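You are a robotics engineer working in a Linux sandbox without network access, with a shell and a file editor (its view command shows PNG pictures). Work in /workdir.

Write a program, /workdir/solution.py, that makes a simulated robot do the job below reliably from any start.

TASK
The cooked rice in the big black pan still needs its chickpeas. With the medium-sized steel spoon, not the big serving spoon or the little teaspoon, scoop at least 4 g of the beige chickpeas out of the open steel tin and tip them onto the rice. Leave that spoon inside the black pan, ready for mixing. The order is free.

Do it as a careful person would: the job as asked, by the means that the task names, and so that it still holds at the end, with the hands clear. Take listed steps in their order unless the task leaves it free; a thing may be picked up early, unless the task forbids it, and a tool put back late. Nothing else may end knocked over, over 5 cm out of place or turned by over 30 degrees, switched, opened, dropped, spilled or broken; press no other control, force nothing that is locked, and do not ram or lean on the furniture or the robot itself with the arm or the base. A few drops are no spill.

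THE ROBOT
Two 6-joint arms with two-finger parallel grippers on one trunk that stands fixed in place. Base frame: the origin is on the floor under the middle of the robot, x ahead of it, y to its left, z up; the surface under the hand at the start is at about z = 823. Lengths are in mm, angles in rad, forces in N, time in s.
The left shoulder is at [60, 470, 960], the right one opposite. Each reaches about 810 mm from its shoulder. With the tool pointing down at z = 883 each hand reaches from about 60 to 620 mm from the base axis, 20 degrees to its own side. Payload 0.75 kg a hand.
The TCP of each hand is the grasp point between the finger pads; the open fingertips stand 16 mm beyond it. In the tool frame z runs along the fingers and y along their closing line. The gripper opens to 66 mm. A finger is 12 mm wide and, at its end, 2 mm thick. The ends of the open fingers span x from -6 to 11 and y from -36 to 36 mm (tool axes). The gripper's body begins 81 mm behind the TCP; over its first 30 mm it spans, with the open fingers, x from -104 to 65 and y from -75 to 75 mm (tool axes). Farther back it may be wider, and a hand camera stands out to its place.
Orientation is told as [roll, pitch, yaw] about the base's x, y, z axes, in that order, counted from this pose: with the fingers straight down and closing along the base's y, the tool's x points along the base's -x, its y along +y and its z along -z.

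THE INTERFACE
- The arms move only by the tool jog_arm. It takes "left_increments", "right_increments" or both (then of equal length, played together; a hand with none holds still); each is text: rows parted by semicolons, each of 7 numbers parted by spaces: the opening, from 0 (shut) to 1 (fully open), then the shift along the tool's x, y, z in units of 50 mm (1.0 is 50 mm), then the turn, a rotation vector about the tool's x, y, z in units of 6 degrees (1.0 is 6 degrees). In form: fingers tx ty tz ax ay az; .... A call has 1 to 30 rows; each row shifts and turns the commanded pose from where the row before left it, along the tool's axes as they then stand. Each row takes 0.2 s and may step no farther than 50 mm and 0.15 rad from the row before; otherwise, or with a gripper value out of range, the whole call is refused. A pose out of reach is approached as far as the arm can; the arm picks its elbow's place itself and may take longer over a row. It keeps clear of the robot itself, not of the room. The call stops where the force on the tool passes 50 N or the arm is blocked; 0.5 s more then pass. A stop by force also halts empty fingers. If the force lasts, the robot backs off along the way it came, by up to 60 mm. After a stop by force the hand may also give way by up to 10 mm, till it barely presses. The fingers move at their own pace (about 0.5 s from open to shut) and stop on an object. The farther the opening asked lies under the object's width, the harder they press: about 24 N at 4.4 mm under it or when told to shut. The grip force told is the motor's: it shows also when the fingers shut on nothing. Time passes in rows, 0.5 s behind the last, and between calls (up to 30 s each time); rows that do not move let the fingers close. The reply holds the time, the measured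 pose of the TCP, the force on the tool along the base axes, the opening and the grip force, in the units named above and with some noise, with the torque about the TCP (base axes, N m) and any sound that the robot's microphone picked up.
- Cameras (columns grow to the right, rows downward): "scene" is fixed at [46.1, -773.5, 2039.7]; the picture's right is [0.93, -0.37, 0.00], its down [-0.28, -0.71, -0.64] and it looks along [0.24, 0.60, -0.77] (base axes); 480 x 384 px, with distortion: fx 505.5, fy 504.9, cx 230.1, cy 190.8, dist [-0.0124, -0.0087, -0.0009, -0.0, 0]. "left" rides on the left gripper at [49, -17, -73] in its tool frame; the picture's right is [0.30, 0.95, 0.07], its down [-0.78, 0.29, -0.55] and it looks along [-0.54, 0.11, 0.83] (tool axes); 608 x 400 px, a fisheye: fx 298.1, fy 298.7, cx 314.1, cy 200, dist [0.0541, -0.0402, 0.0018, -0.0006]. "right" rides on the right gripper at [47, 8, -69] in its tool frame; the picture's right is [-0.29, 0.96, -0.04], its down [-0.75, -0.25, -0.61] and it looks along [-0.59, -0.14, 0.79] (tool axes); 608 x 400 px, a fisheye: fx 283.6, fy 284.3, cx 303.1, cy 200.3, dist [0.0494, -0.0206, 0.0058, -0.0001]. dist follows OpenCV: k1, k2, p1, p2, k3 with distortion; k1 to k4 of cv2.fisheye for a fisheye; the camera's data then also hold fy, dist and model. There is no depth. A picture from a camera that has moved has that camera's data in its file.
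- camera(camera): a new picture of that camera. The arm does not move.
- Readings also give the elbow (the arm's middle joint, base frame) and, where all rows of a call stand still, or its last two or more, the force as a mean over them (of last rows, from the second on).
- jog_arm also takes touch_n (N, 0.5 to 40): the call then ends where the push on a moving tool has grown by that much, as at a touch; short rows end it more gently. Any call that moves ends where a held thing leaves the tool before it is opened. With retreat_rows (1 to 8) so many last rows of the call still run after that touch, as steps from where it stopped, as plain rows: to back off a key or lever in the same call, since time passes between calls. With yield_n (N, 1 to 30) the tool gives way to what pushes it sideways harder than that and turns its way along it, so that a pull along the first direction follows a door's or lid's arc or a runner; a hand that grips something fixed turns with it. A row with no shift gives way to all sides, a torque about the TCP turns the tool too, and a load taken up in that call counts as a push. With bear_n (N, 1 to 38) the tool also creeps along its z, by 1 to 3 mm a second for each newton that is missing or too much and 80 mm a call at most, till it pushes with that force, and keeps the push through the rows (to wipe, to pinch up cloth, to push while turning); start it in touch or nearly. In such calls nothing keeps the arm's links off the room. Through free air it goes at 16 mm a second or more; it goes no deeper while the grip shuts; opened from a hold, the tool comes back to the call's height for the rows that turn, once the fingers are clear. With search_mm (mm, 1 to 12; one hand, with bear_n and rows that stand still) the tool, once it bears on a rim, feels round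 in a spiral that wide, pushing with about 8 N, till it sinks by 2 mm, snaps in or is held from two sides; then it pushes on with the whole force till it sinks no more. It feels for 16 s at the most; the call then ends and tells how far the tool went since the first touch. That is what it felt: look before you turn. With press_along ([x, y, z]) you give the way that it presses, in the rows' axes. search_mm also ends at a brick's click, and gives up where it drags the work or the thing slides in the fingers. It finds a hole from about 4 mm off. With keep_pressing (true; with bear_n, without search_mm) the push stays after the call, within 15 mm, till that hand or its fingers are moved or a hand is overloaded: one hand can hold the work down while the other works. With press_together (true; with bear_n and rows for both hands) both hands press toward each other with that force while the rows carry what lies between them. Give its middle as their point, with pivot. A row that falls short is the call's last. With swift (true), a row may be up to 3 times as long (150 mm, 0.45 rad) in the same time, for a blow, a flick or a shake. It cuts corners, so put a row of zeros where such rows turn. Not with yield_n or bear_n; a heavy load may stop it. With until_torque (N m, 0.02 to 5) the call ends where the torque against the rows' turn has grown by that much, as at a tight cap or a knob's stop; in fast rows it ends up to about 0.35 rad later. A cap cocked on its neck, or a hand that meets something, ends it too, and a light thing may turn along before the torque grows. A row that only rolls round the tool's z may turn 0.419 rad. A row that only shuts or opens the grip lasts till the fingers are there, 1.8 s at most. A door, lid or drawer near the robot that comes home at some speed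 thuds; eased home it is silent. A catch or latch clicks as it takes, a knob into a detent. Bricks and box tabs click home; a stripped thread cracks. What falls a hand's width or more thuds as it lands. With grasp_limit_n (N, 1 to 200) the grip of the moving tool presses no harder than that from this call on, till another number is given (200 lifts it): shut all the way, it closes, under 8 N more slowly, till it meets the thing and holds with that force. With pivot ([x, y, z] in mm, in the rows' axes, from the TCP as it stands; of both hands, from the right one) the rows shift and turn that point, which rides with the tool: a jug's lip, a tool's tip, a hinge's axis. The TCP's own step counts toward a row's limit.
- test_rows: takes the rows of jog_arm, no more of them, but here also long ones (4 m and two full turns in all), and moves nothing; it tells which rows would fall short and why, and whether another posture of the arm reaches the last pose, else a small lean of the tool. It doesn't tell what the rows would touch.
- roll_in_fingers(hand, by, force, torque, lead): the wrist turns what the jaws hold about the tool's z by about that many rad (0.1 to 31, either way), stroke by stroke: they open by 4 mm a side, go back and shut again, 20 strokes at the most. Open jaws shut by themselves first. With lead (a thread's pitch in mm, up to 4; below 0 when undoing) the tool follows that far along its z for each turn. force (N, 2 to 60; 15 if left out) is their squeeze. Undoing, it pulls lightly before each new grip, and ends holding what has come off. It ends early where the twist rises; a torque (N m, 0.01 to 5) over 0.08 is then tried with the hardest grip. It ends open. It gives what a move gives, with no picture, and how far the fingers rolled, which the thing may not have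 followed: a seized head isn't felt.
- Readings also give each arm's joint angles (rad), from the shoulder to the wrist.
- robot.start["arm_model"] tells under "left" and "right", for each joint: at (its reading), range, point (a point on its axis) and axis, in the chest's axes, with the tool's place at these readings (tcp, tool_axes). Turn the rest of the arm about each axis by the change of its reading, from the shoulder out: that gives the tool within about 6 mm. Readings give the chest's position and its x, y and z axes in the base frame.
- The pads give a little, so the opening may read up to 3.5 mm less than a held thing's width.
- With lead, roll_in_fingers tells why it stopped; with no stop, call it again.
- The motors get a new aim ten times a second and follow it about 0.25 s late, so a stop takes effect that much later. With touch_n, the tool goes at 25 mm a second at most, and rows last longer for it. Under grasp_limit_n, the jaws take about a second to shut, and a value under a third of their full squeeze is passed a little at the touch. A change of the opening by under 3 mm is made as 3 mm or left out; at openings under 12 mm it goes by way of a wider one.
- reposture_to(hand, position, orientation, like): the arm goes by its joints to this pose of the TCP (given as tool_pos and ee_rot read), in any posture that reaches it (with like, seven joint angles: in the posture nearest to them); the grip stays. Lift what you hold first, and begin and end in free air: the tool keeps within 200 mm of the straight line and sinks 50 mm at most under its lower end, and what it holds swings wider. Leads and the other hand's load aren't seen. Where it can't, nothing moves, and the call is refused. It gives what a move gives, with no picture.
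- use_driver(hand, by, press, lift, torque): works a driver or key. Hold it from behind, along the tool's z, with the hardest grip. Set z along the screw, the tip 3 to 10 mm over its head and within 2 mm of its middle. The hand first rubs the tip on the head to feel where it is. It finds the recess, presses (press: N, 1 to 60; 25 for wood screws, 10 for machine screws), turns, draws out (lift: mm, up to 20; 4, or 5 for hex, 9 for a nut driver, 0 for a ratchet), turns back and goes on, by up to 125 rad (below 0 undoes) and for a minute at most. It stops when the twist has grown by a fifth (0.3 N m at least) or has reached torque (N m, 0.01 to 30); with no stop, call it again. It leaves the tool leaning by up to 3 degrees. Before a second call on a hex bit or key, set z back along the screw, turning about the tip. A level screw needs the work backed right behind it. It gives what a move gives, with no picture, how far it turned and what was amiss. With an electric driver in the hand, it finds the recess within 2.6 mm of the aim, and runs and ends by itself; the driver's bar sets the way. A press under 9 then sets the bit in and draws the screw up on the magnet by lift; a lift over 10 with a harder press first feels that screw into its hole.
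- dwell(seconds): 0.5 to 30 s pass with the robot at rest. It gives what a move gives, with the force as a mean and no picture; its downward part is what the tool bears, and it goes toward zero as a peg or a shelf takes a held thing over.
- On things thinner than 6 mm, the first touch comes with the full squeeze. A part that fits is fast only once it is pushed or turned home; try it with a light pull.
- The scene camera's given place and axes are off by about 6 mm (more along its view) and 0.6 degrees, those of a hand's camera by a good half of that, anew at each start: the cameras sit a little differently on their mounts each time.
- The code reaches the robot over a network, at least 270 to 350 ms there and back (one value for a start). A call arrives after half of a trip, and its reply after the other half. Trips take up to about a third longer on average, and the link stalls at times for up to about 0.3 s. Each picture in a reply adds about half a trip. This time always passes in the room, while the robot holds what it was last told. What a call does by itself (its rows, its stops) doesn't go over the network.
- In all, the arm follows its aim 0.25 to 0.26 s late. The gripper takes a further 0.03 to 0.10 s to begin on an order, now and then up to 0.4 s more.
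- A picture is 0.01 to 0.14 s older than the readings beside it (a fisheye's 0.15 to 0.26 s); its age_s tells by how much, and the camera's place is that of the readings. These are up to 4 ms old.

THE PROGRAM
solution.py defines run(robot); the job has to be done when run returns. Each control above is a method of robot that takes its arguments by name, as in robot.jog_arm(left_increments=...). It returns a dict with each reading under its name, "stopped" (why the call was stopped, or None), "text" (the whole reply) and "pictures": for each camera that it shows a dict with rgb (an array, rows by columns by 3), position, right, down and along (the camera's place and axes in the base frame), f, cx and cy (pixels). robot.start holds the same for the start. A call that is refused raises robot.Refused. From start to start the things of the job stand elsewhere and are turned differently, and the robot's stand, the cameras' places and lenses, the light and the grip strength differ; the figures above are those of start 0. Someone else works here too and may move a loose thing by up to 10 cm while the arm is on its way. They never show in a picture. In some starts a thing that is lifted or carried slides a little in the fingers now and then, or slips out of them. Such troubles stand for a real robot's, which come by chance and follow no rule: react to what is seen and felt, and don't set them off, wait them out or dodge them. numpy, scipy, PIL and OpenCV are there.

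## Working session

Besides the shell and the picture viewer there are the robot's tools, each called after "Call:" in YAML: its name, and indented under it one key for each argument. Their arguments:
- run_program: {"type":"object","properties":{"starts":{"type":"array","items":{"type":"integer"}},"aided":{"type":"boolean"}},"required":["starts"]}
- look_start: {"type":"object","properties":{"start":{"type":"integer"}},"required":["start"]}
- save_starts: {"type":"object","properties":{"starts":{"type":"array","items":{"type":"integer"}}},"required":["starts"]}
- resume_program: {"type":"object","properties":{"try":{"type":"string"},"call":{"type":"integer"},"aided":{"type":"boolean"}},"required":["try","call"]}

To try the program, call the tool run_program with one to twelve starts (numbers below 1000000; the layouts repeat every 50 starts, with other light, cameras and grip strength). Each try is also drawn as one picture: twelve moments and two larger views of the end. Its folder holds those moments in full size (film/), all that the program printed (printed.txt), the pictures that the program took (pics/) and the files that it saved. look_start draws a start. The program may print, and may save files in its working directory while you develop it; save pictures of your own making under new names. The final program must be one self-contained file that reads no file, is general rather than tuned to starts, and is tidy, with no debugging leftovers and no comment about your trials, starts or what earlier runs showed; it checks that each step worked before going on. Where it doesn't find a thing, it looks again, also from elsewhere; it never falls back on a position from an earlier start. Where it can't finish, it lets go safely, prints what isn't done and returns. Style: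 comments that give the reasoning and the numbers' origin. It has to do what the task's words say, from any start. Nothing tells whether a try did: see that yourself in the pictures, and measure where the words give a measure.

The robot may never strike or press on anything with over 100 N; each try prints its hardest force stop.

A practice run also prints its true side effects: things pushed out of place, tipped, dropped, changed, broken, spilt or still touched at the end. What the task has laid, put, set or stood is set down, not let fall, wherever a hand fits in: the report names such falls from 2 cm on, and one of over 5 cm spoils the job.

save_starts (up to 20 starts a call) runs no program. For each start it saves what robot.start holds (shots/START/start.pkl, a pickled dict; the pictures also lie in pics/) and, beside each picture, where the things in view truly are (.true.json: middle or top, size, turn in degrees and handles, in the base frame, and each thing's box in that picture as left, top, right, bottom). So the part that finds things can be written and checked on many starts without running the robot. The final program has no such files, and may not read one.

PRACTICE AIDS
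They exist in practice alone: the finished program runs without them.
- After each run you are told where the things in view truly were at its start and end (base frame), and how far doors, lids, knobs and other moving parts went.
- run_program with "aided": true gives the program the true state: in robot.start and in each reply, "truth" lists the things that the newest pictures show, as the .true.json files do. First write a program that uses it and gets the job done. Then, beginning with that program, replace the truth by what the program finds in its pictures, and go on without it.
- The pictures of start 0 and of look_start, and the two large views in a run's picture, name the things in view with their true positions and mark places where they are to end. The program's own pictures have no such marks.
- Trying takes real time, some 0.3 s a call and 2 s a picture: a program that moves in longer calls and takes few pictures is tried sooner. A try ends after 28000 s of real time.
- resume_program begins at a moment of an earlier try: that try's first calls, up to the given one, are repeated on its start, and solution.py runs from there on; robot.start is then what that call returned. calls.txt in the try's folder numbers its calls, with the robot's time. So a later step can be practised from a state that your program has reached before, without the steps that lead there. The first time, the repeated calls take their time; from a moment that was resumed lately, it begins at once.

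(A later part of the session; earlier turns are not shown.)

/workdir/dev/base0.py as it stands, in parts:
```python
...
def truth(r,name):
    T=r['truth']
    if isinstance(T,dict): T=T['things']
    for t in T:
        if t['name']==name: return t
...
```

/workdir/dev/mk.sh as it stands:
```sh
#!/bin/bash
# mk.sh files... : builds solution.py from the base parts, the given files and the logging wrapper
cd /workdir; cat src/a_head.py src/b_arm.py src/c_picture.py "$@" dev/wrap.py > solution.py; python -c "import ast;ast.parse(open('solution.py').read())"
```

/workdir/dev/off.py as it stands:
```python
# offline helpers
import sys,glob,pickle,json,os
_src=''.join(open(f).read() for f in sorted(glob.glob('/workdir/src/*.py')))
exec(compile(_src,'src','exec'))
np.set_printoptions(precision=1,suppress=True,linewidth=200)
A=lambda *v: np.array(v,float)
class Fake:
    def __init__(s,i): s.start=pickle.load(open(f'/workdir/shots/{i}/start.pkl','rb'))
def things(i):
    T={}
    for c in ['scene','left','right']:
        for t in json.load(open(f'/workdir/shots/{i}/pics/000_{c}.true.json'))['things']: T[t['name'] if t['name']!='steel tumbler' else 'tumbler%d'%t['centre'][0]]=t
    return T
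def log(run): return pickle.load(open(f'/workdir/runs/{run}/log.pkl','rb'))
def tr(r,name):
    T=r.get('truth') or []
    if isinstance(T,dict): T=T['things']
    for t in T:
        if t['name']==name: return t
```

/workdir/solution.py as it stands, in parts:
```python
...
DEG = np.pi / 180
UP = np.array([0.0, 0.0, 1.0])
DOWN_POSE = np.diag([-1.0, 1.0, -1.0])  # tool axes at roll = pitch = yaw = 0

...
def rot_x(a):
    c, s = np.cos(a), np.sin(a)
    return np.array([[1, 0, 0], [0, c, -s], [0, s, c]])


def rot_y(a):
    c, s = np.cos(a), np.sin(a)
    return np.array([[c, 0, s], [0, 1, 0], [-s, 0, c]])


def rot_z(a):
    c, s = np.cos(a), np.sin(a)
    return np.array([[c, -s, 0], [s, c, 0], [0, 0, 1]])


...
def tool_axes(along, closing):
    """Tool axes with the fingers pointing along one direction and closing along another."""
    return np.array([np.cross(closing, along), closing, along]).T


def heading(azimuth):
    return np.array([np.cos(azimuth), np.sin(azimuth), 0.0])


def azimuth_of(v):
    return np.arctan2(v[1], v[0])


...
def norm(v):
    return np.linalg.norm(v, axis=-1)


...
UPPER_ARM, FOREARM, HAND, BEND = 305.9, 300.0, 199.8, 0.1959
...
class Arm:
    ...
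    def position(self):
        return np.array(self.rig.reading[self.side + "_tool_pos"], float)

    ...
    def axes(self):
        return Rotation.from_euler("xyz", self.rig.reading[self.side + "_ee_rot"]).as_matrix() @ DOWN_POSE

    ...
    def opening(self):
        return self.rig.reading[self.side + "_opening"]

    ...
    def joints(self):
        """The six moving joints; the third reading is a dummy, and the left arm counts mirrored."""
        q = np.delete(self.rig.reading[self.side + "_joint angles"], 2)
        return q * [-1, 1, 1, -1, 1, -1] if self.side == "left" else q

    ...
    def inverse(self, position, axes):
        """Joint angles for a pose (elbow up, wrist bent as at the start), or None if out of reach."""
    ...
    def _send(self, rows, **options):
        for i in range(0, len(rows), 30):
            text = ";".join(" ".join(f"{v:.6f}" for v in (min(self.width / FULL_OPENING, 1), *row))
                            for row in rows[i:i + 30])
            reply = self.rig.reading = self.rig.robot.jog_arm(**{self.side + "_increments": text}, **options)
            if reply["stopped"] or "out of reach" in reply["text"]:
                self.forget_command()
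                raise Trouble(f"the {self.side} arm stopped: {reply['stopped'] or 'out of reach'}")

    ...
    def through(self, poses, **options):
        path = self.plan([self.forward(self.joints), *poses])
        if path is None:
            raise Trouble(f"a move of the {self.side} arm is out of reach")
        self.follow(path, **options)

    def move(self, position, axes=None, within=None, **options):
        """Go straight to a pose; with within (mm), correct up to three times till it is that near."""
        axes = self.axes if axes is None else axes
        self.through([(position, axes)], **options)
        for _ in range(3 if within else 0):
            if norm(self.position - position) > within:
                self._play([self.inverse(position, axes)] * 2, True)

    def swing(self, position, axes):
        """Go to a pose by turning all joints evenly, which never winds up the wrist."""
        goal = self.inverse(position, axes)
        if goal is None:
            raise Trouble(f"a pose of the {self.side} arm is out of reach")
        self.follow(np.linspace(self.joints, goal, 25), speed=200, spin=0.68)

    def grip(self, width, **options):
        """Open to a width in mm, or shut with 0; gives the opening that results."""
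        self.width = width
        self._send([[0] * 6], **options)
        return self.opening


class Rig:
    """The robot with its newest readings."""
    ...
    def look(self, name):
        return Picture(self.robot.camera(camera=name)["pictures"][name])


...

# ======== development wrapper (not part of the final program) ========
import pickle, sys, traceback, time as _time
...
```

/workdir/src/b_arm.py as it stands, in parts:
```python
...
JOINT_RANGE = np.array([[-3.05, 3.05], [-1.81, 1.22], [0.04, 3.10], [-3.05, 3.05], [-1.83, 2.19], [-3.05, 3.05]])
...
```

View /tmp/m.png

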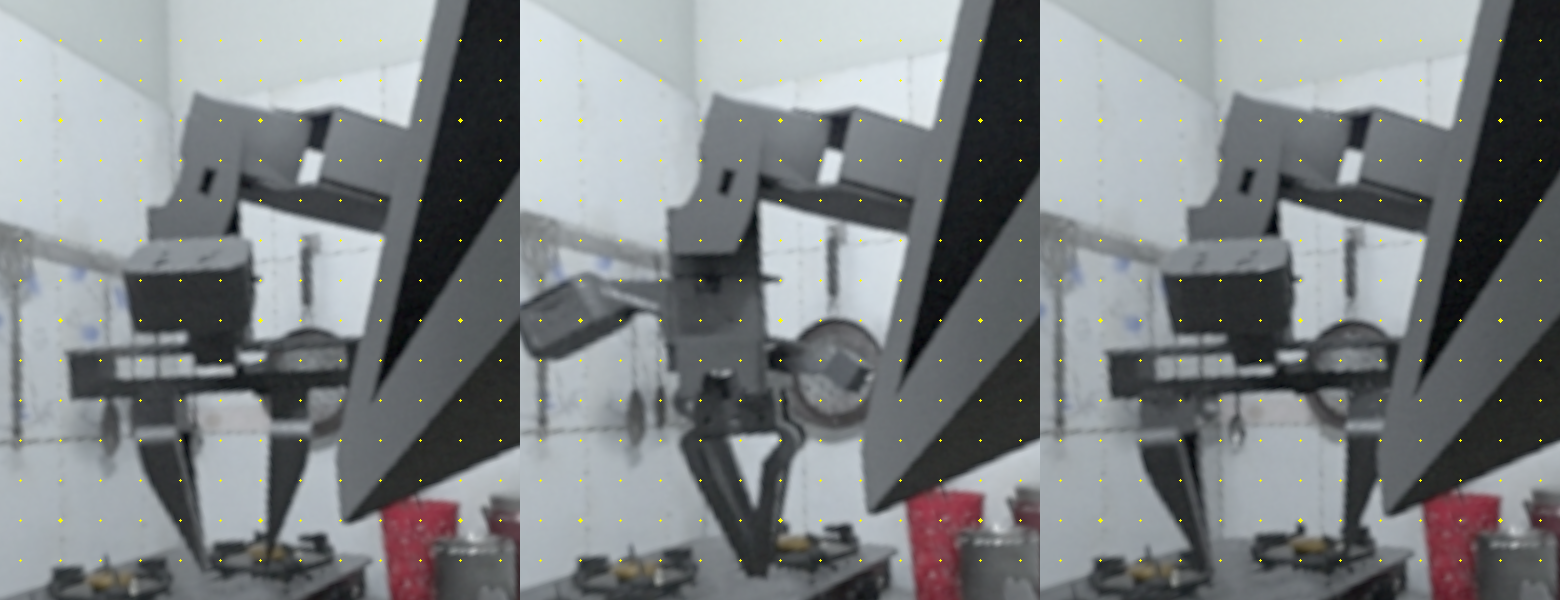

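```bash
cd /workdir && cat > dev/e7.py <<'EOF'
A=lambda *v: np.array(v,float)
SX=[-94,-80,-60,-40,-20,0,27,35]; SH=[1,1.5,2.5,5,8.5,12.5,17,16]
def on_handle(x): return A(x,0,np.interp(x,SX,SH))
TIP=A(94,0,12); FTIP=A(2.5,0,16)
def compose(a,b): return a[0]+a[1]@b[0],a[1]@b[1]
def invert(a): return -a[1].T@a[0],a[1].T
def grip_at(point,axes,depth): return point-axes@(FTIP-depth*UP),axes
SIDE=grip_at(on_handle(10),rot_y(-10*DEG)@rot_z(-20*DEG)@tool_axes(A(0,-1,0),UP),17)
INLINE=grip_at(on_handle(-40),rot_y(-4*DEG)@tool_axes(A(1,0,0),-UP),0)
EDGES=grip_at(on_handle(-40),INLINE[1]@rot_z(-90*DEG),0)
def run(robot):
    rig=Rig(robot); R,L=rig.right,rig.left
    T=lambda n: robot.truth[n]
    z0=T('chickpea tin')['foot_top_z'][0]
    L.swing(A(280,230,1130),DOWN_POSE)
    R.width=36
    for h in (150,150,45,45):
        sp=(A(*T('spoon')['centre'][:2],z0),rot_z(T('spoon')['yaw']*DEG))
        opts=[grip_at(A(-30,0,0),rot_z(a)@DOWN_POSE,0) for a in (0,np.pi)]
        def cost(g):
            q=R.inverse(*compose(sp,g)); return 9 if q is None else abs(q[5])
        G=min(opts,key=cost); p,ax=compose(sp,G)
        if h>100: R.swing(p+h*UP,ax)
        else: R.move(p+h*UP,ax,within=2)
        rig.look('right')
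    R.move(p+10*UP,ax,within=2)
    for d in (5,10,15):
        R.move(p-d*UP,ax,speed=30,learn=False)
        if R.position[2]-(p[2]-d)>3.5: break
    R.grip(0)
    R.move(p+170*UP,ax,speed=100); rig.look('right')
    S=(A(360,-170,z0+200),rot_z(20*DEG))
    R.swing(*compose(S,G)); R.move(*compose(S,G),within=2); rig.look('right')
    S=compose((R.position,R.axes),invert(G))
    p,ax=compose(S,SIDE); L.width=50
    L.swing(p-70*ax[:,2],ax); L.move(p,ax,within=2,speed=80); rig.look('left')
    L.grip(0); R.grip(50); R.move(R.position+100*UP); 
    L.move(L.position,L.axes@rot_z(-90*DEG),within=2)
    S=compose((L.position,L.axes),invert(SIDE))
    p,ax=compose(S,INLINE)
    R.swing(p-80*ax[:,2],ax); R.move(p,ax,within=2,speed=80); rig.look('right')
    R.grip(0); S=compose((R.position,R.axes),invert(INLINE)); R.grip(36)
    R.move(*compose(S,EDGES),within=1.5); R.grip(0); S=compose((R.position,R.axes),invert(EDGES)); R.grip(36)
    R.move(*compose(S,INLINE),within=1.5); rig.look('right'); R.grip(0)
    L.grip(50); L.move(L.position-70*L.axes[:,2]); R.grip(0); rig.look('right')
    L.width=66; L.swing(A(280,230,1130),DOWN_POSE)
    tin=A(*T('chickpea tin')['centre'][:2],z0); az=azimuth_of(tin-R.shoulder)-30*DEG
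    def pose(u,h,al,at=None,a=None,roll=0):
        a=az if a is None else a; at=tin if at is None else at
        ax=rot_z(a)@rot_y(al*DEG)@rot_x(roll*DEG); return compose((at+u*heading(a)+h*UP-ax@TIP,ax),INLINE)
    def watch(target,dist):
        a=azimuth_of(target-L.shoulder)
        for lean in range(20,80,5):
            ax=rot_z(a)@rot_y(-lean*DEG)@DOWN_POSE; p=target-ax@(A(50,-13,-71)+dist*A(-np.sin(.25),0,np.cos(.25)))
            if norm(p-HAND*ax[:,2]-L.shoulder)<585 and L.inverse(p,ax) is not None: print('lean',lean); L.swing(p,ax); return
        print('no watch pose')
    R.swing(*pose(0,140,70)); R.move(*pose(0,120,70),within=2); rig.look('right')
    watch(tin+120*UP,260); rig.look('left')
    tin=A(*T('chickpea tin')['centre'][:2],z0)
    R.through([pose(*w) for w in [(0,110,72),(-3,45,72)]],speed=60); rig.look('right')
    R.through([pose(*w) for w in [(0,28,70),(8,16,66),(25,15,57),(41,19,50)]],speed=25,spin=0.2,learn=False); rig.look('right')
    R.through([pose(*w) for w in [(43,32,45),(44,50,36),(44,75,20),(44,95,8)]],speed=25,spin=0.2); rig.look('left')
    R.through([pose(*w) for w in [(42,105,4),(36,125,-2),(20,150,-8),(0,165,-8)]],speed=30,spin=0.2); rig.look('left'); rig.look('right')
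    print('TIN',T('chickpea tin'),tin)
    L.swing(A(200,400,1180),DOWN_POSE)
    pan=A(*T('black cooking pan')['centre'][:2],z0); a2=azimuth_of(pan-R.shoulder); spot=pan-heading(a2)*max(20,norm((pan-R.shoulder)[:2])-830); a2-=25*DEG
    R.through([pose(0,240,-8),pose(0,240,-8,spot,a2)],speed=80,spin=0.3)
    R.through([pose(0,170,10,spot,a2),pose(0,100,25,spot,a2),pose(0,75,40,spot,a2),pose(0,75,40,spot,a2,60)],speed=60,spin=0.4); rig.look('right')
    R.through([pose(0,200,30,spot,a2)])
    R.swing(*pose(0,200,50))
    L.swing(pan+280*UP-A(40,0,0),DOWN_POSE); rig.look('left')
EOF
dev/mk.sh dev/e7.py
cat > dev/dry.py <<'EOF'
# dry run of solution.py on an ideal kinematic robot (no physics) to catch reach problems
import sys,pickle,json,numpy as np
from scipy.spatial.transform import Rotation
class Dry:
    Refused=RuntimeError
    def __init__(s,i,ns):
        s.start=pickle.load(open(f'/workdir/shots/{i}/start.pkl','rb')); s.r=dict(s.start); s.ns=ns; s.truth={}
        for c in ['scene','left','right']:
            for t in json.load(open(f'/workdir/shots/{i}/pics/000_{c}.true.json'))['things']: s.truth[t['name']]=t
        s.rig=ns['Rig'](s); s.t=0
    def jog_arm(s,**kw):
        for side in ('left','right'):
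            if side+'_increments' in kw:
                arm=getattr(s.rig,side); p,R=arm.command
                for row in kw[side+'_increments'].split(';'):
                    v=np.array(row.split(),float); p=p+R@v[1:4]*50; R=R@Rotation.from_rotvec(v[4:]*np.pi/30).as_matrix(); s.t+=0.2
                arm.command=(p,R); q=arm.inverse(p,R); assert q is not None,'cmd unreachable'
                s.r=dict(s.r,stopped=None,text=''); s.t+=0.9
                s.r[side+'_tool_pos']=p; s.r[side+'_ee_rot']=Rotation.from_matrix(R@s.ns['DOWN_POSE']).as_euler('xyz'); s.r[side+'_opening']=v[0]*66
                s.r[side+'_joint angles']=np.insert(q*[-1,1,1,-1,1,-1] if side=='left' else q,2,0)
        return s.r
    def camera(s,camera): return s.start
if __name__=='__main__':
    import traceback
    src=open('/workdir/solution.py').read().split('# ======== development')[0].replace('/ 1000','* 0')
    ns={}; exec(compile(src,'/workdir/solution.py','exec'),ns)
    for i in range(40):
        d=Dry(i,ns)
        try: ns['run'](d); print(i,'ok',round(d.t))
        except Exception as e: print(i,e,[f.line[:90] for f in traceback.extract_tb(e.__traceback__) if f.name=='run'])
EOF
python dev/dry.py | paste - - | cut -c1-220
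```

```text
0 a move of the left arm is out of reach ['L.move(L.position,L.axes@rot_z(-90*DEG),within=2)']	1 a move of the left arm is out of reach ['L.move(L.position,L.axes@rot_z(-90*DEG),within=2)']
2 a move of the left arm is out of reach ['L.move(L.position,L.axes@rot_z(-90*DEG),within=2)']	3 a move of the left arm is out of reach ['L.move(L.position,L.axes@rot_z(-90*DEG),within=2)']
4 a move of the left arm is out of reach ['L.move(L.position,L.axes@rot_z(-90*DEG),within=2)']	5 a pose of the right arm is out of reach ['if h>100: R.swing(p+h*UP,ax)']
6 a move of the left arm is out of reach ['L.move(L.position,L.axes@rot_z(-90*DEG),within=2)']	7 a move of the left arm is out of reach ['L.move(L.position,L.axes@rot_z(-90*DEG),within=2)']
8 a move of the left arm is out of reach ['L.move(L.position,L.axes@rot_z(-90*DEG),within=2)']	9 a move of the left arm is out of reach ['L.move(L.position,L.axes@rot_z(-90*DEG),within=2)']
10 a move of the left arm is out of reach ['L.move(L.position,L.axes@rot_z(-90*DEG),within=2)']	11 a move of the left arm is out of reach ['L.move(L.position,L.axes@rot_z(-90*DEG),within=2)']
12 a move of the left arm is out of reach ['L.move(L.position,L.axes@rot_z(-90*DEG),within=2)']	13 a move of the left arm is out of reach ['L.move(L.position,L.axes@rot_z(-90*DEG),within=2)']
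14 a move of the left arm is out of reach ['L.move(L.position,L.axes@rot_z(-90*DEG),within=2)']	15 a move of the left arm is out of reach ['L.move(L.position,L.axes@rot_z(-90*DEG),within=2)']
16 a move of the left arm is out of reach ['L.move(L.position,L.axes@rot_z(-90*DEG),within=2)']	17 a move of the left arm is out of reach ['L.move(L.position,L.axes@rot_z(-90*DEG),within=2)']
18 a move of the left arm is out of reach ['L.move(L.position,L.axes@rot_z(-90*DEG),within=2)']	19 a move of the left arm is out of reach ['L.move(L.position,L.axes@rot_z(-90*DEG),within=2)']
20 a move of the left arm is out of reach ['L.move(L.position,L.axes@rot_z(-90*DEG),within=2)']	21 a move of the left arm is out of reach ['L.move(L.position,L.axes@rot_z(-90*DEG),within=2)']
22 a move of the left arm is out of reach ['L.move(L.position,L.axes@rot_z(-90*DEG),within=2)']	23 a move of the left arm is out of reach ['L.move(L.position,L.axes@rot_z(-90*DEG),within=2)']
24 a move of the left arm is out of reach ['L.move(L.position,L.axes@rot_z(-90*DEG),within=2)']	25 a move of the left arm is out of reach ['L.move(L.position,L.axes@rot_z(-90*DEG),within=2)']
26 a move of the left arm is out of reach ['L.move(L.position,L.axes@rot_z(-90*DEG),within=2)']	27 a move of the left arm is out of reach ['L.move(L.position,L.axes@rot_z(-90*DEG),within=2)']
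28 a move of the left arm is out of reach ['L.move(L.position,L.axes@rot_z(-90*DEG),within=2)']	29 a move of the left arm is out of reach ['L.move(L.position,L.axes@rot_z(-90*DEG),within=2)']
30 a move of the left arm is out of reach ['L.move(L.position,L.axes@rot_z(-90*DEG),within=2)']	31 a move of the left arm is out of reach ['L.move(L.position,L.axes@rot_z(-90*DEG),within=2)']
32 a move of the left arm is out of reach ['L.move(L.position,L.axes@rot_z(-90*DEG),within=2)']	33 a move of the right arm is out of reach ["R.move(p+170*UP,ax,speed=100); rig.look('right')"]
34 a move of the left arm is out of reach ['L.move(L.position,L.axes@rot_z(-90*DEG),within=2)']	35 a move of the left arm is out of reach ['L.move(L.position,L.axes@rot_z(-90*DEG),within=2)']
36 a move of the left arm is out of reach ['L.move(L.position,L.axes@rot_z(-90*DEG),within=2)']	37 a move of the left arm is out of reach ['L.move(L.position,L.axes@rot_z(-90*DEG),within=2)']
38 a move of the left arm is out of reach ['L.move(L.position,L.axes@rot_z(-90*DEG),within=2)']	39 a move of the left arm is out of reach ['L.move(L.position,L.axes@rot_z(-90*DEG),within=2)']
```

```bash
cd /workdir && python - <<'EOF'
exec(open('/workdir/dev/off.py').read()); exec(open('dev/e7.py').read())
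rig=Rig(Fake(0)); R,L=rig.right,rig.left
np.set_printoptions(precision=2)
JOINT_RANGE[[3,5]]=[-9,9]
for M in [A(360,-170,1020),A(280,-170,1020),A(280,-100,1020),A(400,-100,1020)]:
  for a in (0,20,40,60,80):
    S=(M,rot_z(a*DEG)); p,ax=compose(S,SIDE)
    S2=compose((p,ax@rot_z(-90*DEG)),invert(SIDE))
    print(M,a,L.inverse(p,ax),L.inverse(p,ax@rot_z(-90*DEG)),R.inverse(*compose(S2,INLINE)),R.inverse(*compose(S2,EDGES)))
EOF
```

```text
[ 360. -170. 1020.] 0 [-0.88  1.03  0.6  -1.54  1.03 -2.94] [-0.88  1.03  0.6  -1.54  1.03  1.77] [ 0.69 -0.09  1.63  0.17  1.24 -0.61] [ 0.69 -0.11  1.64  0.17  1.23 -2.18]
[ 360. -170. 1020.] 20 [-0.96  0.75  1.13 -1.9   0.64 -2.53] [-0.96  0.75  1.13 -1.9   0.64  2.18] [ 0.61 -0.03  1.55  0.31  1.35 -1.04] [ 0.6  -0.04  1.56  0.31  1.34 -2.62]
[ 360. -170. 1020.] 40 [-1.09  0.66  1.31 -2.76  0.36 -1.76] [-1.09  0.66  1.31 -2.76  0.36  2.96] [ 0.56  0.08  1.42  0.39  1.51 -1.41] [ 0.55  0.07  1.44  0.39  1.5  -2.99]
[ 360. -170. 1020.] 60 [-1.22  0.67  1.28  2.27  0.47 -0.62] [-1.22  0.67  1.28  2.27  0.47 -2.19] [ 0.55  0.2   1.26  0.41  1.69 -1.72] [0.54 0.19 1.27 0.41 1.68 2.98]
[ 360. -170. 1020.] 80 [-1.34  0.81  1.02  1.73  0.83 -0.13] [-1.34  0.81  1.02  1.73  0.83 -1.71] [ 0.56  0.34  1.06  0.4   1.88 -2.01] [0.56 0.33 1.07 0.4  1.87 2.69]
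[ 280. -170. 1020.] 0 [-0.99  0.78  1.09 -1.72  0.93 -2.66] [-0.99  0.78  1.09 -1.72  0.93  2.06] [ 0.88 -0.28  1.81  0.1   1.21 -0.41] [ 0.88 -0.29  1.83  0.09  1.21 -1.98]
[ 280. -170. 1020.] 20 [-1.09  0.61  1.39 -2.19  0.59 -2.24] [-1.09  0.61  1.39 -2.19  0.59  2.47] [ 0.76 -0.23  1.77  0.27  1.29 -0.89] [ 0.76 -0.24  1.78  0.27  1.29 -2.46]
[ 280. -170. 1020.] 40 [-1.23  0.55  1.5   3.1   0.42 -1.37] [-1.23  0.55  1.5   3.1   0.42 -2.94] [ 0.69 -0.14  1.68  0.37  1.42 -1.3 ] [ 0.69 -0.15  1.69  0.37  1.42 -2.87]
[ 280. -170. 1020.] 60 [-1.38  0.6   1.41  2.15  0.62 -0.54] [-1.38  0.6   1.41  2.15  0.62 -2.12] [ 0.67 -0.03  1.55  0.41  1.58 -1.64] [ 0.66 -0.04  1.56  0.41  1.58  3.06]
[ 280. -170. 1020.] 80 [-1.48  0.76  1.12  1.71  0.97 -0.17] [-1.48  0.76  1.12  1.71  0.97 -1.74] [ 0.67  0.09  1.41  0.4   1.74 -1.94] [0.67 0.08 1.42 0.4  1.74 2.76]
[ 280. -100. 1020.] 0 [-0.91  0.58  1.45 -1.79  1.04 -2.48] [-0.91  0.58  1.45 -1.79  1.04  2.24] [ 1.01 -0.1   1.63  0.04  1.2  -0.27] [ 1.02 -0.1   1.64  0.04  1.2  -1.83]
[ 280. -100. 1020.] 20 [-1.02  0.43  1.71 -2.24  0.72 -2.13] [-1.02  0.43  1.71 -2.24  0.72  2.58] [ 0.91 -0.06  1.59  0.22  1.26 -0.74] [ 0.91 -0.07  1.6   0.22  1.26 -2.31]
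[ 280. -100. 1020.] 40 [-1.18  0.37  1.81 -3.07  0.55 -1.47] [-1.18  0.37  1.81 -3.07  0.55 -3.04] [ 0.84  0.02  1.49  0.34  1.39 -1.15] [ 0.84  0.01  1.51  0.34  1.39 -2.72]
[ 280. -100. 1020.] 60 [-1.34  0.4   1.76  2.34  0.69 -0.77] [-1.34  0.4   1.76  2.34  0.69 -2.34] [ 0.8   0.13  1.35  0.4   1.56 -1.5 ] [ 0.8   0.12  1.37  0.4   1.56 -3.08]
[ 280. -100. 1020.] 80 [-1.47  0.53  1.54  1.84  1.   -0.39] [-1.47  0.53  1.54  1.84  1.   -1.97] [ 0.8   0.26  1.17  0.41  1.75 -1.8 ] [0.79 0.25 1.18 0.41 1.75 2.9 ]
[ 400. -100. 1020.] 0 [-0.74  0.88  0.88 -1.59  1.17 -2.79] [-0.74  0.88  0.88 -1.59  1.17  1.92] [ 0.76  0.17  1.3   0.14  1.29 -0.53] [ 0.76  0.16  1.32  0.14  1.28 -2.1 ]
[ 400. -100. 1020.] 20 [-0.82  0.65  1.32 -1.9   0.8  -2.47] [-0.82  0.65  1.32 -1.9   0.8   2.24] [ 0.69  0.24  1.21  0.28  1.4  -0.94] [ 0.69  0.22  1.23  0.28  1.39 -2.51]
[ 400. -100. 1020.] 40 [-0.94  0.54  1.53 -2.54  0.51 -1.93] [-0.94  0.54  1.53 -2.54  0.51  2.79] [ 0.64  0.35  1.03  0.37  1.58 -1.29] [ 0.64  0.34  1.06  0.37  1.57 -2.87]
[ 400. -100. 1020.] 60 [-1.09  0.52  1.55  2.66  0.49 -0.99] [-1.09  0.52  1.55  2.66  0.49 -2.56] [ 0.63  0.52  0.76  0.42  1.82 -1.58] [0.62 0.51 0.79 0.42 1.81 3.12]
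[ 400. -100. 1020.] 80 [-1.22  0.61  1.39  1.96  0.77 -0.41] [-1.22  0.61  1.39  1.96  0.77 -1.98] None None
```

```bash
cd /workdir && python - <<'EOF'
s=open('dev/e7.py').read()
s=s.replace("tool_axes(A(0,-1,0),UP),17)","tool_axes(A(0,-1,0),-UP),17)").replace("L.axes@rot_z(-90*DEG)","L.axes@rot_z(90*DEG)").replace("S=(A(360,-170,z0+200),rot_z(20*DEG))","S=(A(360,-150,z0+222),rot_z(15*DEG))")
s=s.replace("(150,150,45,45)","(120,120,45,45)").replace("p+170*UP","p+125*UP")
open('dev/e7.py','w').write(s)
EOF
dev/mk.sh dev/e7.py; python dev/dry.py | grep -v TIN | paste - - | cut -c1-220
```

```text
0 a pose of the right arm is out of reach ["R.swing(p-80*ax[:,2],ax); R.move(p,ax,within=2,speed=80); rig.look('right')"]	1 a pose of the right arm is out of reach ["R.swing(p-80*ax[:,2],ax); R.move(p,ax,within=2,speed=8
2 a pose of the right arm is out of reach ["R.swing(p-80*ax[:,2],ax); R.move(p,ax,within=2,speed=80); rig.look('right')"]	3 a pose of the right arm is out of reach ["R.swing(p-80*ax[:,2],ax); R.move(p,ax,within=2,speed=8
4 a pose of the right arm is out of reach ["R.swing(p-80*ax[:,2],ax); R.move(p,ax,within=2,speed=80); rig.look('right')"]	5 a move of the right arm is out of reach ["R.move(p+125*UP,ax,speed=100); rig.look('right')"]
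6 a pose of the right arm is out of reach ["R.swing(p-80*ax[:,2],ax); R.move(p,ax,within=2,speed=80); rig.look('right')"]	7 a pose of the right arm is out of reach ["R.swing(p-80*ax[:,2],ax); R.move(p,ax,within=2,speed=8
8 a pose of the right arm is out of reach ["R.swing(p-80*ax[:,2],ax); R.move(p,ax,within=2,speed=80); rig.look('right')"]	9 a pose of the right arm is out of reach ["R.swing(p-80*ax[:,2],ax); R.move(p,ax,within=2,speed=8
10 a pose of the right arm is out of reach ["R.swing(p-80*ax[:,2],ax); R.move(p,ax,within=2,speed=80); rig.look('right')"]	11 a pose of the right arm is out of reach ["R.swing(p-80*ax[:,2],ax); R.move(p,ax,within=2,speed
12 a pose of the right arm is out of reach ["R.swing(p-80*ax[:,2],ax); R.move(p,ax,within=2,speed=80); rig.look('right')"]	13 a pose of the right arm is out of reach ["R.swing(p-80*ax[:,2],ax); R.move(p,ax,within=2,speed
14 a pose of the right arm is out of reach ["R.swing(p-80*ax[:,2],ax); R.move(p,ax,within=2,speed=80); rig.look('right')"]	15 a pose of the right arm is out of reach ["R.swing(p-80*ax[:,2],ax); R.move(p,ax,within=2,speed
16 a pose of the right arm is out of reach ["R.swing(p-80*ax[:,2],ax); R.move(p,ax,within=2,speed=80); rig.look('right')"]	17 a pose of the right arm is out of reach ["R.swing(p-80*ax[:,2],ax); R.move(p,ax,within=2,speed
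18 a pose of the right arm is out of reach ["R.swing(p-80*ax[:,2],ax); R.move(p,ax,within=2,speed=80); rig.look('right')"]	19 a pose of the right arm is out of reach ["R.swing(p-80*ax[:,2],ax); R.move(p,ax,within=2,speed
20 a pose of the right arm is out of reach ["R.swing(p-80*ax[:,2],ax); R.move(p,ax,within=2,speed=80); rig.look('right')"]	21 a pose of the right arm is out of reach ["R.swing(p-80*ax[:,2],ax); R.move(p,ax,within=2,speed
22 a pose of the right arm is out of reach ["R.swing(p-80*ax[:,2],ax); R.move(p,ax,within=2,speed=80); rig.look('right')"]	23 a pose of the right arm is out of reach ["R.swing(p-80*ax[:,2],ax); R.move(p,ax,within=2,speed
24 a pose of the right arm is out of reach ["R.swing(p-80*ax[:,2],ax); R.move(p,ax,within=2,speed=80); rig.look('right')"]	25 a pose of the right arm is out of reach ["R.swing(p-80*ax[:,2],ax); R.move(p,ax,within=2,speed
26 a pose of the right arm is out of reach ["R.swing(p-80*ax[:,2],ax); R.move(p,ax,within=2,speed=80); rig.look('right')"]	27 a pose of the right arm is out of reach ["R.swing(p-80*ax[:,2],ax); R.move(p,ax,within=2,speed
28 a pose of the right arm is out of reach ["R.swing(p-80*ax[:,2],ax); R.move(p,ax,within=2,speed=80); rig.look('right')"]	29 a pose of the right arm is out of reach ["R.swing(p-80*ax[:,2],ax); R.move(p,ax,within=2,speed
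30 a pose of the right arm is out of reach ["R.swing(p-80*ax[:,2],ax); R.move(p,ax,within=2,speed=80); rig.look('right')"]	31 a pose of the right arm is out of reach ["R.swing(p-80*ax[:,2],ax); R.move(p,ax,within=2,speed
32 a pose of the right arm is out of reach ["R.swing(p-80*ax[:,2],ax); R.move(p,ax,within=2,speed=80); rig.look('right')"]	33 a pose of the right arm is out of reach ["R.swing(p-80*ax[:,2],ax); R.move(p,ax,within=2,speed
34 a pose of the right arm is out of reach ["R.swing(p-80*ax[:,2],ax); R.move(p,ax,within=2,speed=80); rig.look('right')"]	35 a pose of the right arm is out of reach ["R.swing(p-80*ax[:,2],ax); R.move(p,ax,within=2,speed
36 a pose of the right arm is out of reach ["R.swing(p-80*ax[:,2],ax); R.move(p,ax,within=2,speed=80); rig.look('right')"]	37 a pose of the right arm is out of reach ["R.swing(p-80*ax[:,2],ax); R.move(p,ax,within=2,speed
38 a pose of the right arm is out of reach ["R.swing(p-80*ax[:,2],ax); R.move(p,ax,within=2,speed=80); rig.look('right')"]	39 a pose of the right arm is out of reach ["R.swing(p-80*ax[:,2],ax); R.move(p,ax,within=2,speed
```

```bash
cd /workdir && python - <<'EOF'
exec(open('/workdir/dev/off.py').read()); exec(open('dev/e7.py').read())
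rig=Rig(Fake(0)); R,L=rig.right,rig.left
np.set_printoptions(precision=2)
for M in [A(360,-150,1052),A(320,-170,1052),A(300,-150,1052)]:
  for a,ro in ((15,90),(15,70),(15,60),(5,70)):
    S=(M,rot_z(a*DEG)); p,ax=compose(S,SIDE)
    S2=compose((p,ax@rot_z(ro*DEG)),invert(SIDE)); p2,a2=compose(S2,INLINE)
    print(M,a,ro,L.inverse(p,ax),R.inverse(p2,a2),R.inverse(p2-70*a2[:,2],a2),R.inverse(*compose(S2,EDGES)) is not None, S2[1][:,0])
EOF
```

```text
[ 360. -150. 1052.] 15 90 [-0.91  0.71  1.09 -1.74  0.76  0.44] None None False [0.04 0.28 0.96]
[ 360. -150. 1052.] 15 70 [-0.91  0.71  1.09 -1.74  0.76  0.44] None None False [0.36 0.26 0.9 ]
[ 360. -150. 1052.] 15 60 [-0.91  0.71  1.09 -1.74  0.76  0.44] None None False [0.51 0.25 0.82]
[ 360. -150. 1052.] 5 70 [-0.87  0.84  0.86 -1.59  0.96  0.28] None None False [0.4  0.19 0.9 ]
[ 320. -170. 1052.] 15 90 [-0.99  0.68  1.14 -1.8   0.68  0.5 ] None None False [0.04 0.28 0.96]
[ 320. -170. 1052.] 15 70 [-0.99  0.68  1.14 -1.8   0.68  0.5 ] None None False [0.36 0.26 0.9 ]
[ 320. -170. 1052.] 15 60 [-0.99  0.68  1.14 -1.8   0.68  0.5 ] None None False [0.51 0.25 0.82]
[ 320. -170. 1052.] 5 70 [-0.95  0.8   0.94 -1.63  0.88  0.33] None None False [0.4  0.19 0.9 ]
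[ 300. -150. 1052.] 15 90 [-1.    0.58  1.32 -1.9   0.69  0.63] None None False [0.04 0.28 0.96]
[ 300. -150. 1052.] 15 70 [-1.    0.58  1.32 -1.9   0.69  0.63] None None False [0.36 0.26 0.9 ]
[ 300. -150. 1052.] 15 60 [-1.    0.58  1.32 -1.9   0.69  0.63] None None False [0.51 0.25 0.82]
[ 300. -150. 1052.] 5 70 [-0.95  0.68  1.16 -1.71  0.88  0.46] None None False [0.4  0.19 0.9 ]
```

```bash
cd /workdir && sed -i 's/L.axes@rot_z(90\*DEG)/L.axes@rot_z(-90*DEG)/' dev/e7.py && dev/mk.sh dev/e7.py; python dev/dry.py | grep -v TIN | grep -v lean | cut -c1-140 | paste - - 
```

```text
0 a pose of the right arm is out of reach ["R.swing(*pose(0,140,70)); R.move(*pose(0,120,70),within=2); rig.look('right')"]	1 ok 126
2 a pose of the left arm is out of reach ["L.swing(pan+280*UP-A(40,0,0),DOWN_POSE); rig.look('left')"]	3 a pose of the left arm is out of reach ["L.swing(pan+280*UP-A(40,0,0),DOWN_POSE); rig.look('left')"]
4 a move of the right arm is out of reach ['R.through([pose(0,170,10,spot,a2),pose(0,100,25,spot,a2),pose(0,75,40,spot,a2),pose(0,75,4']	5 a move of the right arm is out of reach ["R.move(p+125*UP,ax,speed=100); rig.look('right')"]
6 ok 129	7 ok 126
8 a pose of the left arm is out of reach ["L.swing(pan+280*UP-A(40,0,0),DOWN_POSE); rig.look('left')"]	9 a pose of the left arm is out of reach ["L.swing(pan+280*UP-A(40,0,0),DOWN_POSE); rig.look('left')"]
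10 ok 121	11 ok 122
12 ok 125	13 ok 130
14 a pose of the left arm is out of reach ["L.swing(pan+280*UP-A(40,0,0),DOWN_POSE); rig.look('left')"]	15 ok 123
16 ok 126	17 a move of the right arm is out of reach ['R.through([pose(0,170,10,spot,a2),pose(0,100,25,spot,a2),pose(0,75,40,spot,a2),pose(0,75,4']
18 a move of the right arm is out of reach ['R.through([pose(0,170,10,spot,a2),pose(0,100,25,spot,a2),pose(0,75,40,spot,a2),pose(0,75,4']	19 ok 132
20 ok 129	21 a pose of the left arm is out of reach ["L.swing(pan+280*UP-A(40,0,0),DOWN_POSE); rig.look('left')"]
22 a pose of the left arm is out of reach ["L.swing(pan+280*UP-A(40,0,0),DOWN_POSE); rig.look('left')"]	23 a move of the right arm is out of reach ['R.through([pose(0,170,10,spot,a2),pose(0,100,25,spot,a2),pose(0,75,40,spot,a2),pose(0,75,4']
24 ok 127	25 ok 121
26 ok 123	27 a move of the right arm is out of reach ['R.through([pose(0,170,10,spot,a2),pose(0,100,25,spot,a2),pose(0,75,40,spot,a2),pose(0,75,4']
28 a pose of the left arm is out of reach ["L.swing(pan+280*UP-A(40,0,0),DOWN_POSE); rig.look('left')"]	29 a pose of the left arm is out of reach ["L.swing(pan+280*UP-A(40,0,0),DOWN_POSE); rig.look('left')"]
30 a pose of the left arm is out of reach ["L.swing(pan+280*UP-A(40,0,0),DOWN_POSE); rig.look('left')"]	31 ok 125
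32 ok 126	33 ok 128
34 ok 122	35 a pose of the left arm is out of reach ["L.swing(pan+280*UP-A(40,0,0),DOWN_POSE); rig.look('left')"]
36 a pose of the left arm is out of reach ["L.swing(pan+280*UP-A(40,0,0),DOWN_POSE); rig.look('left')"]	37 ok 132
38 ok 121	39 ok 127
```

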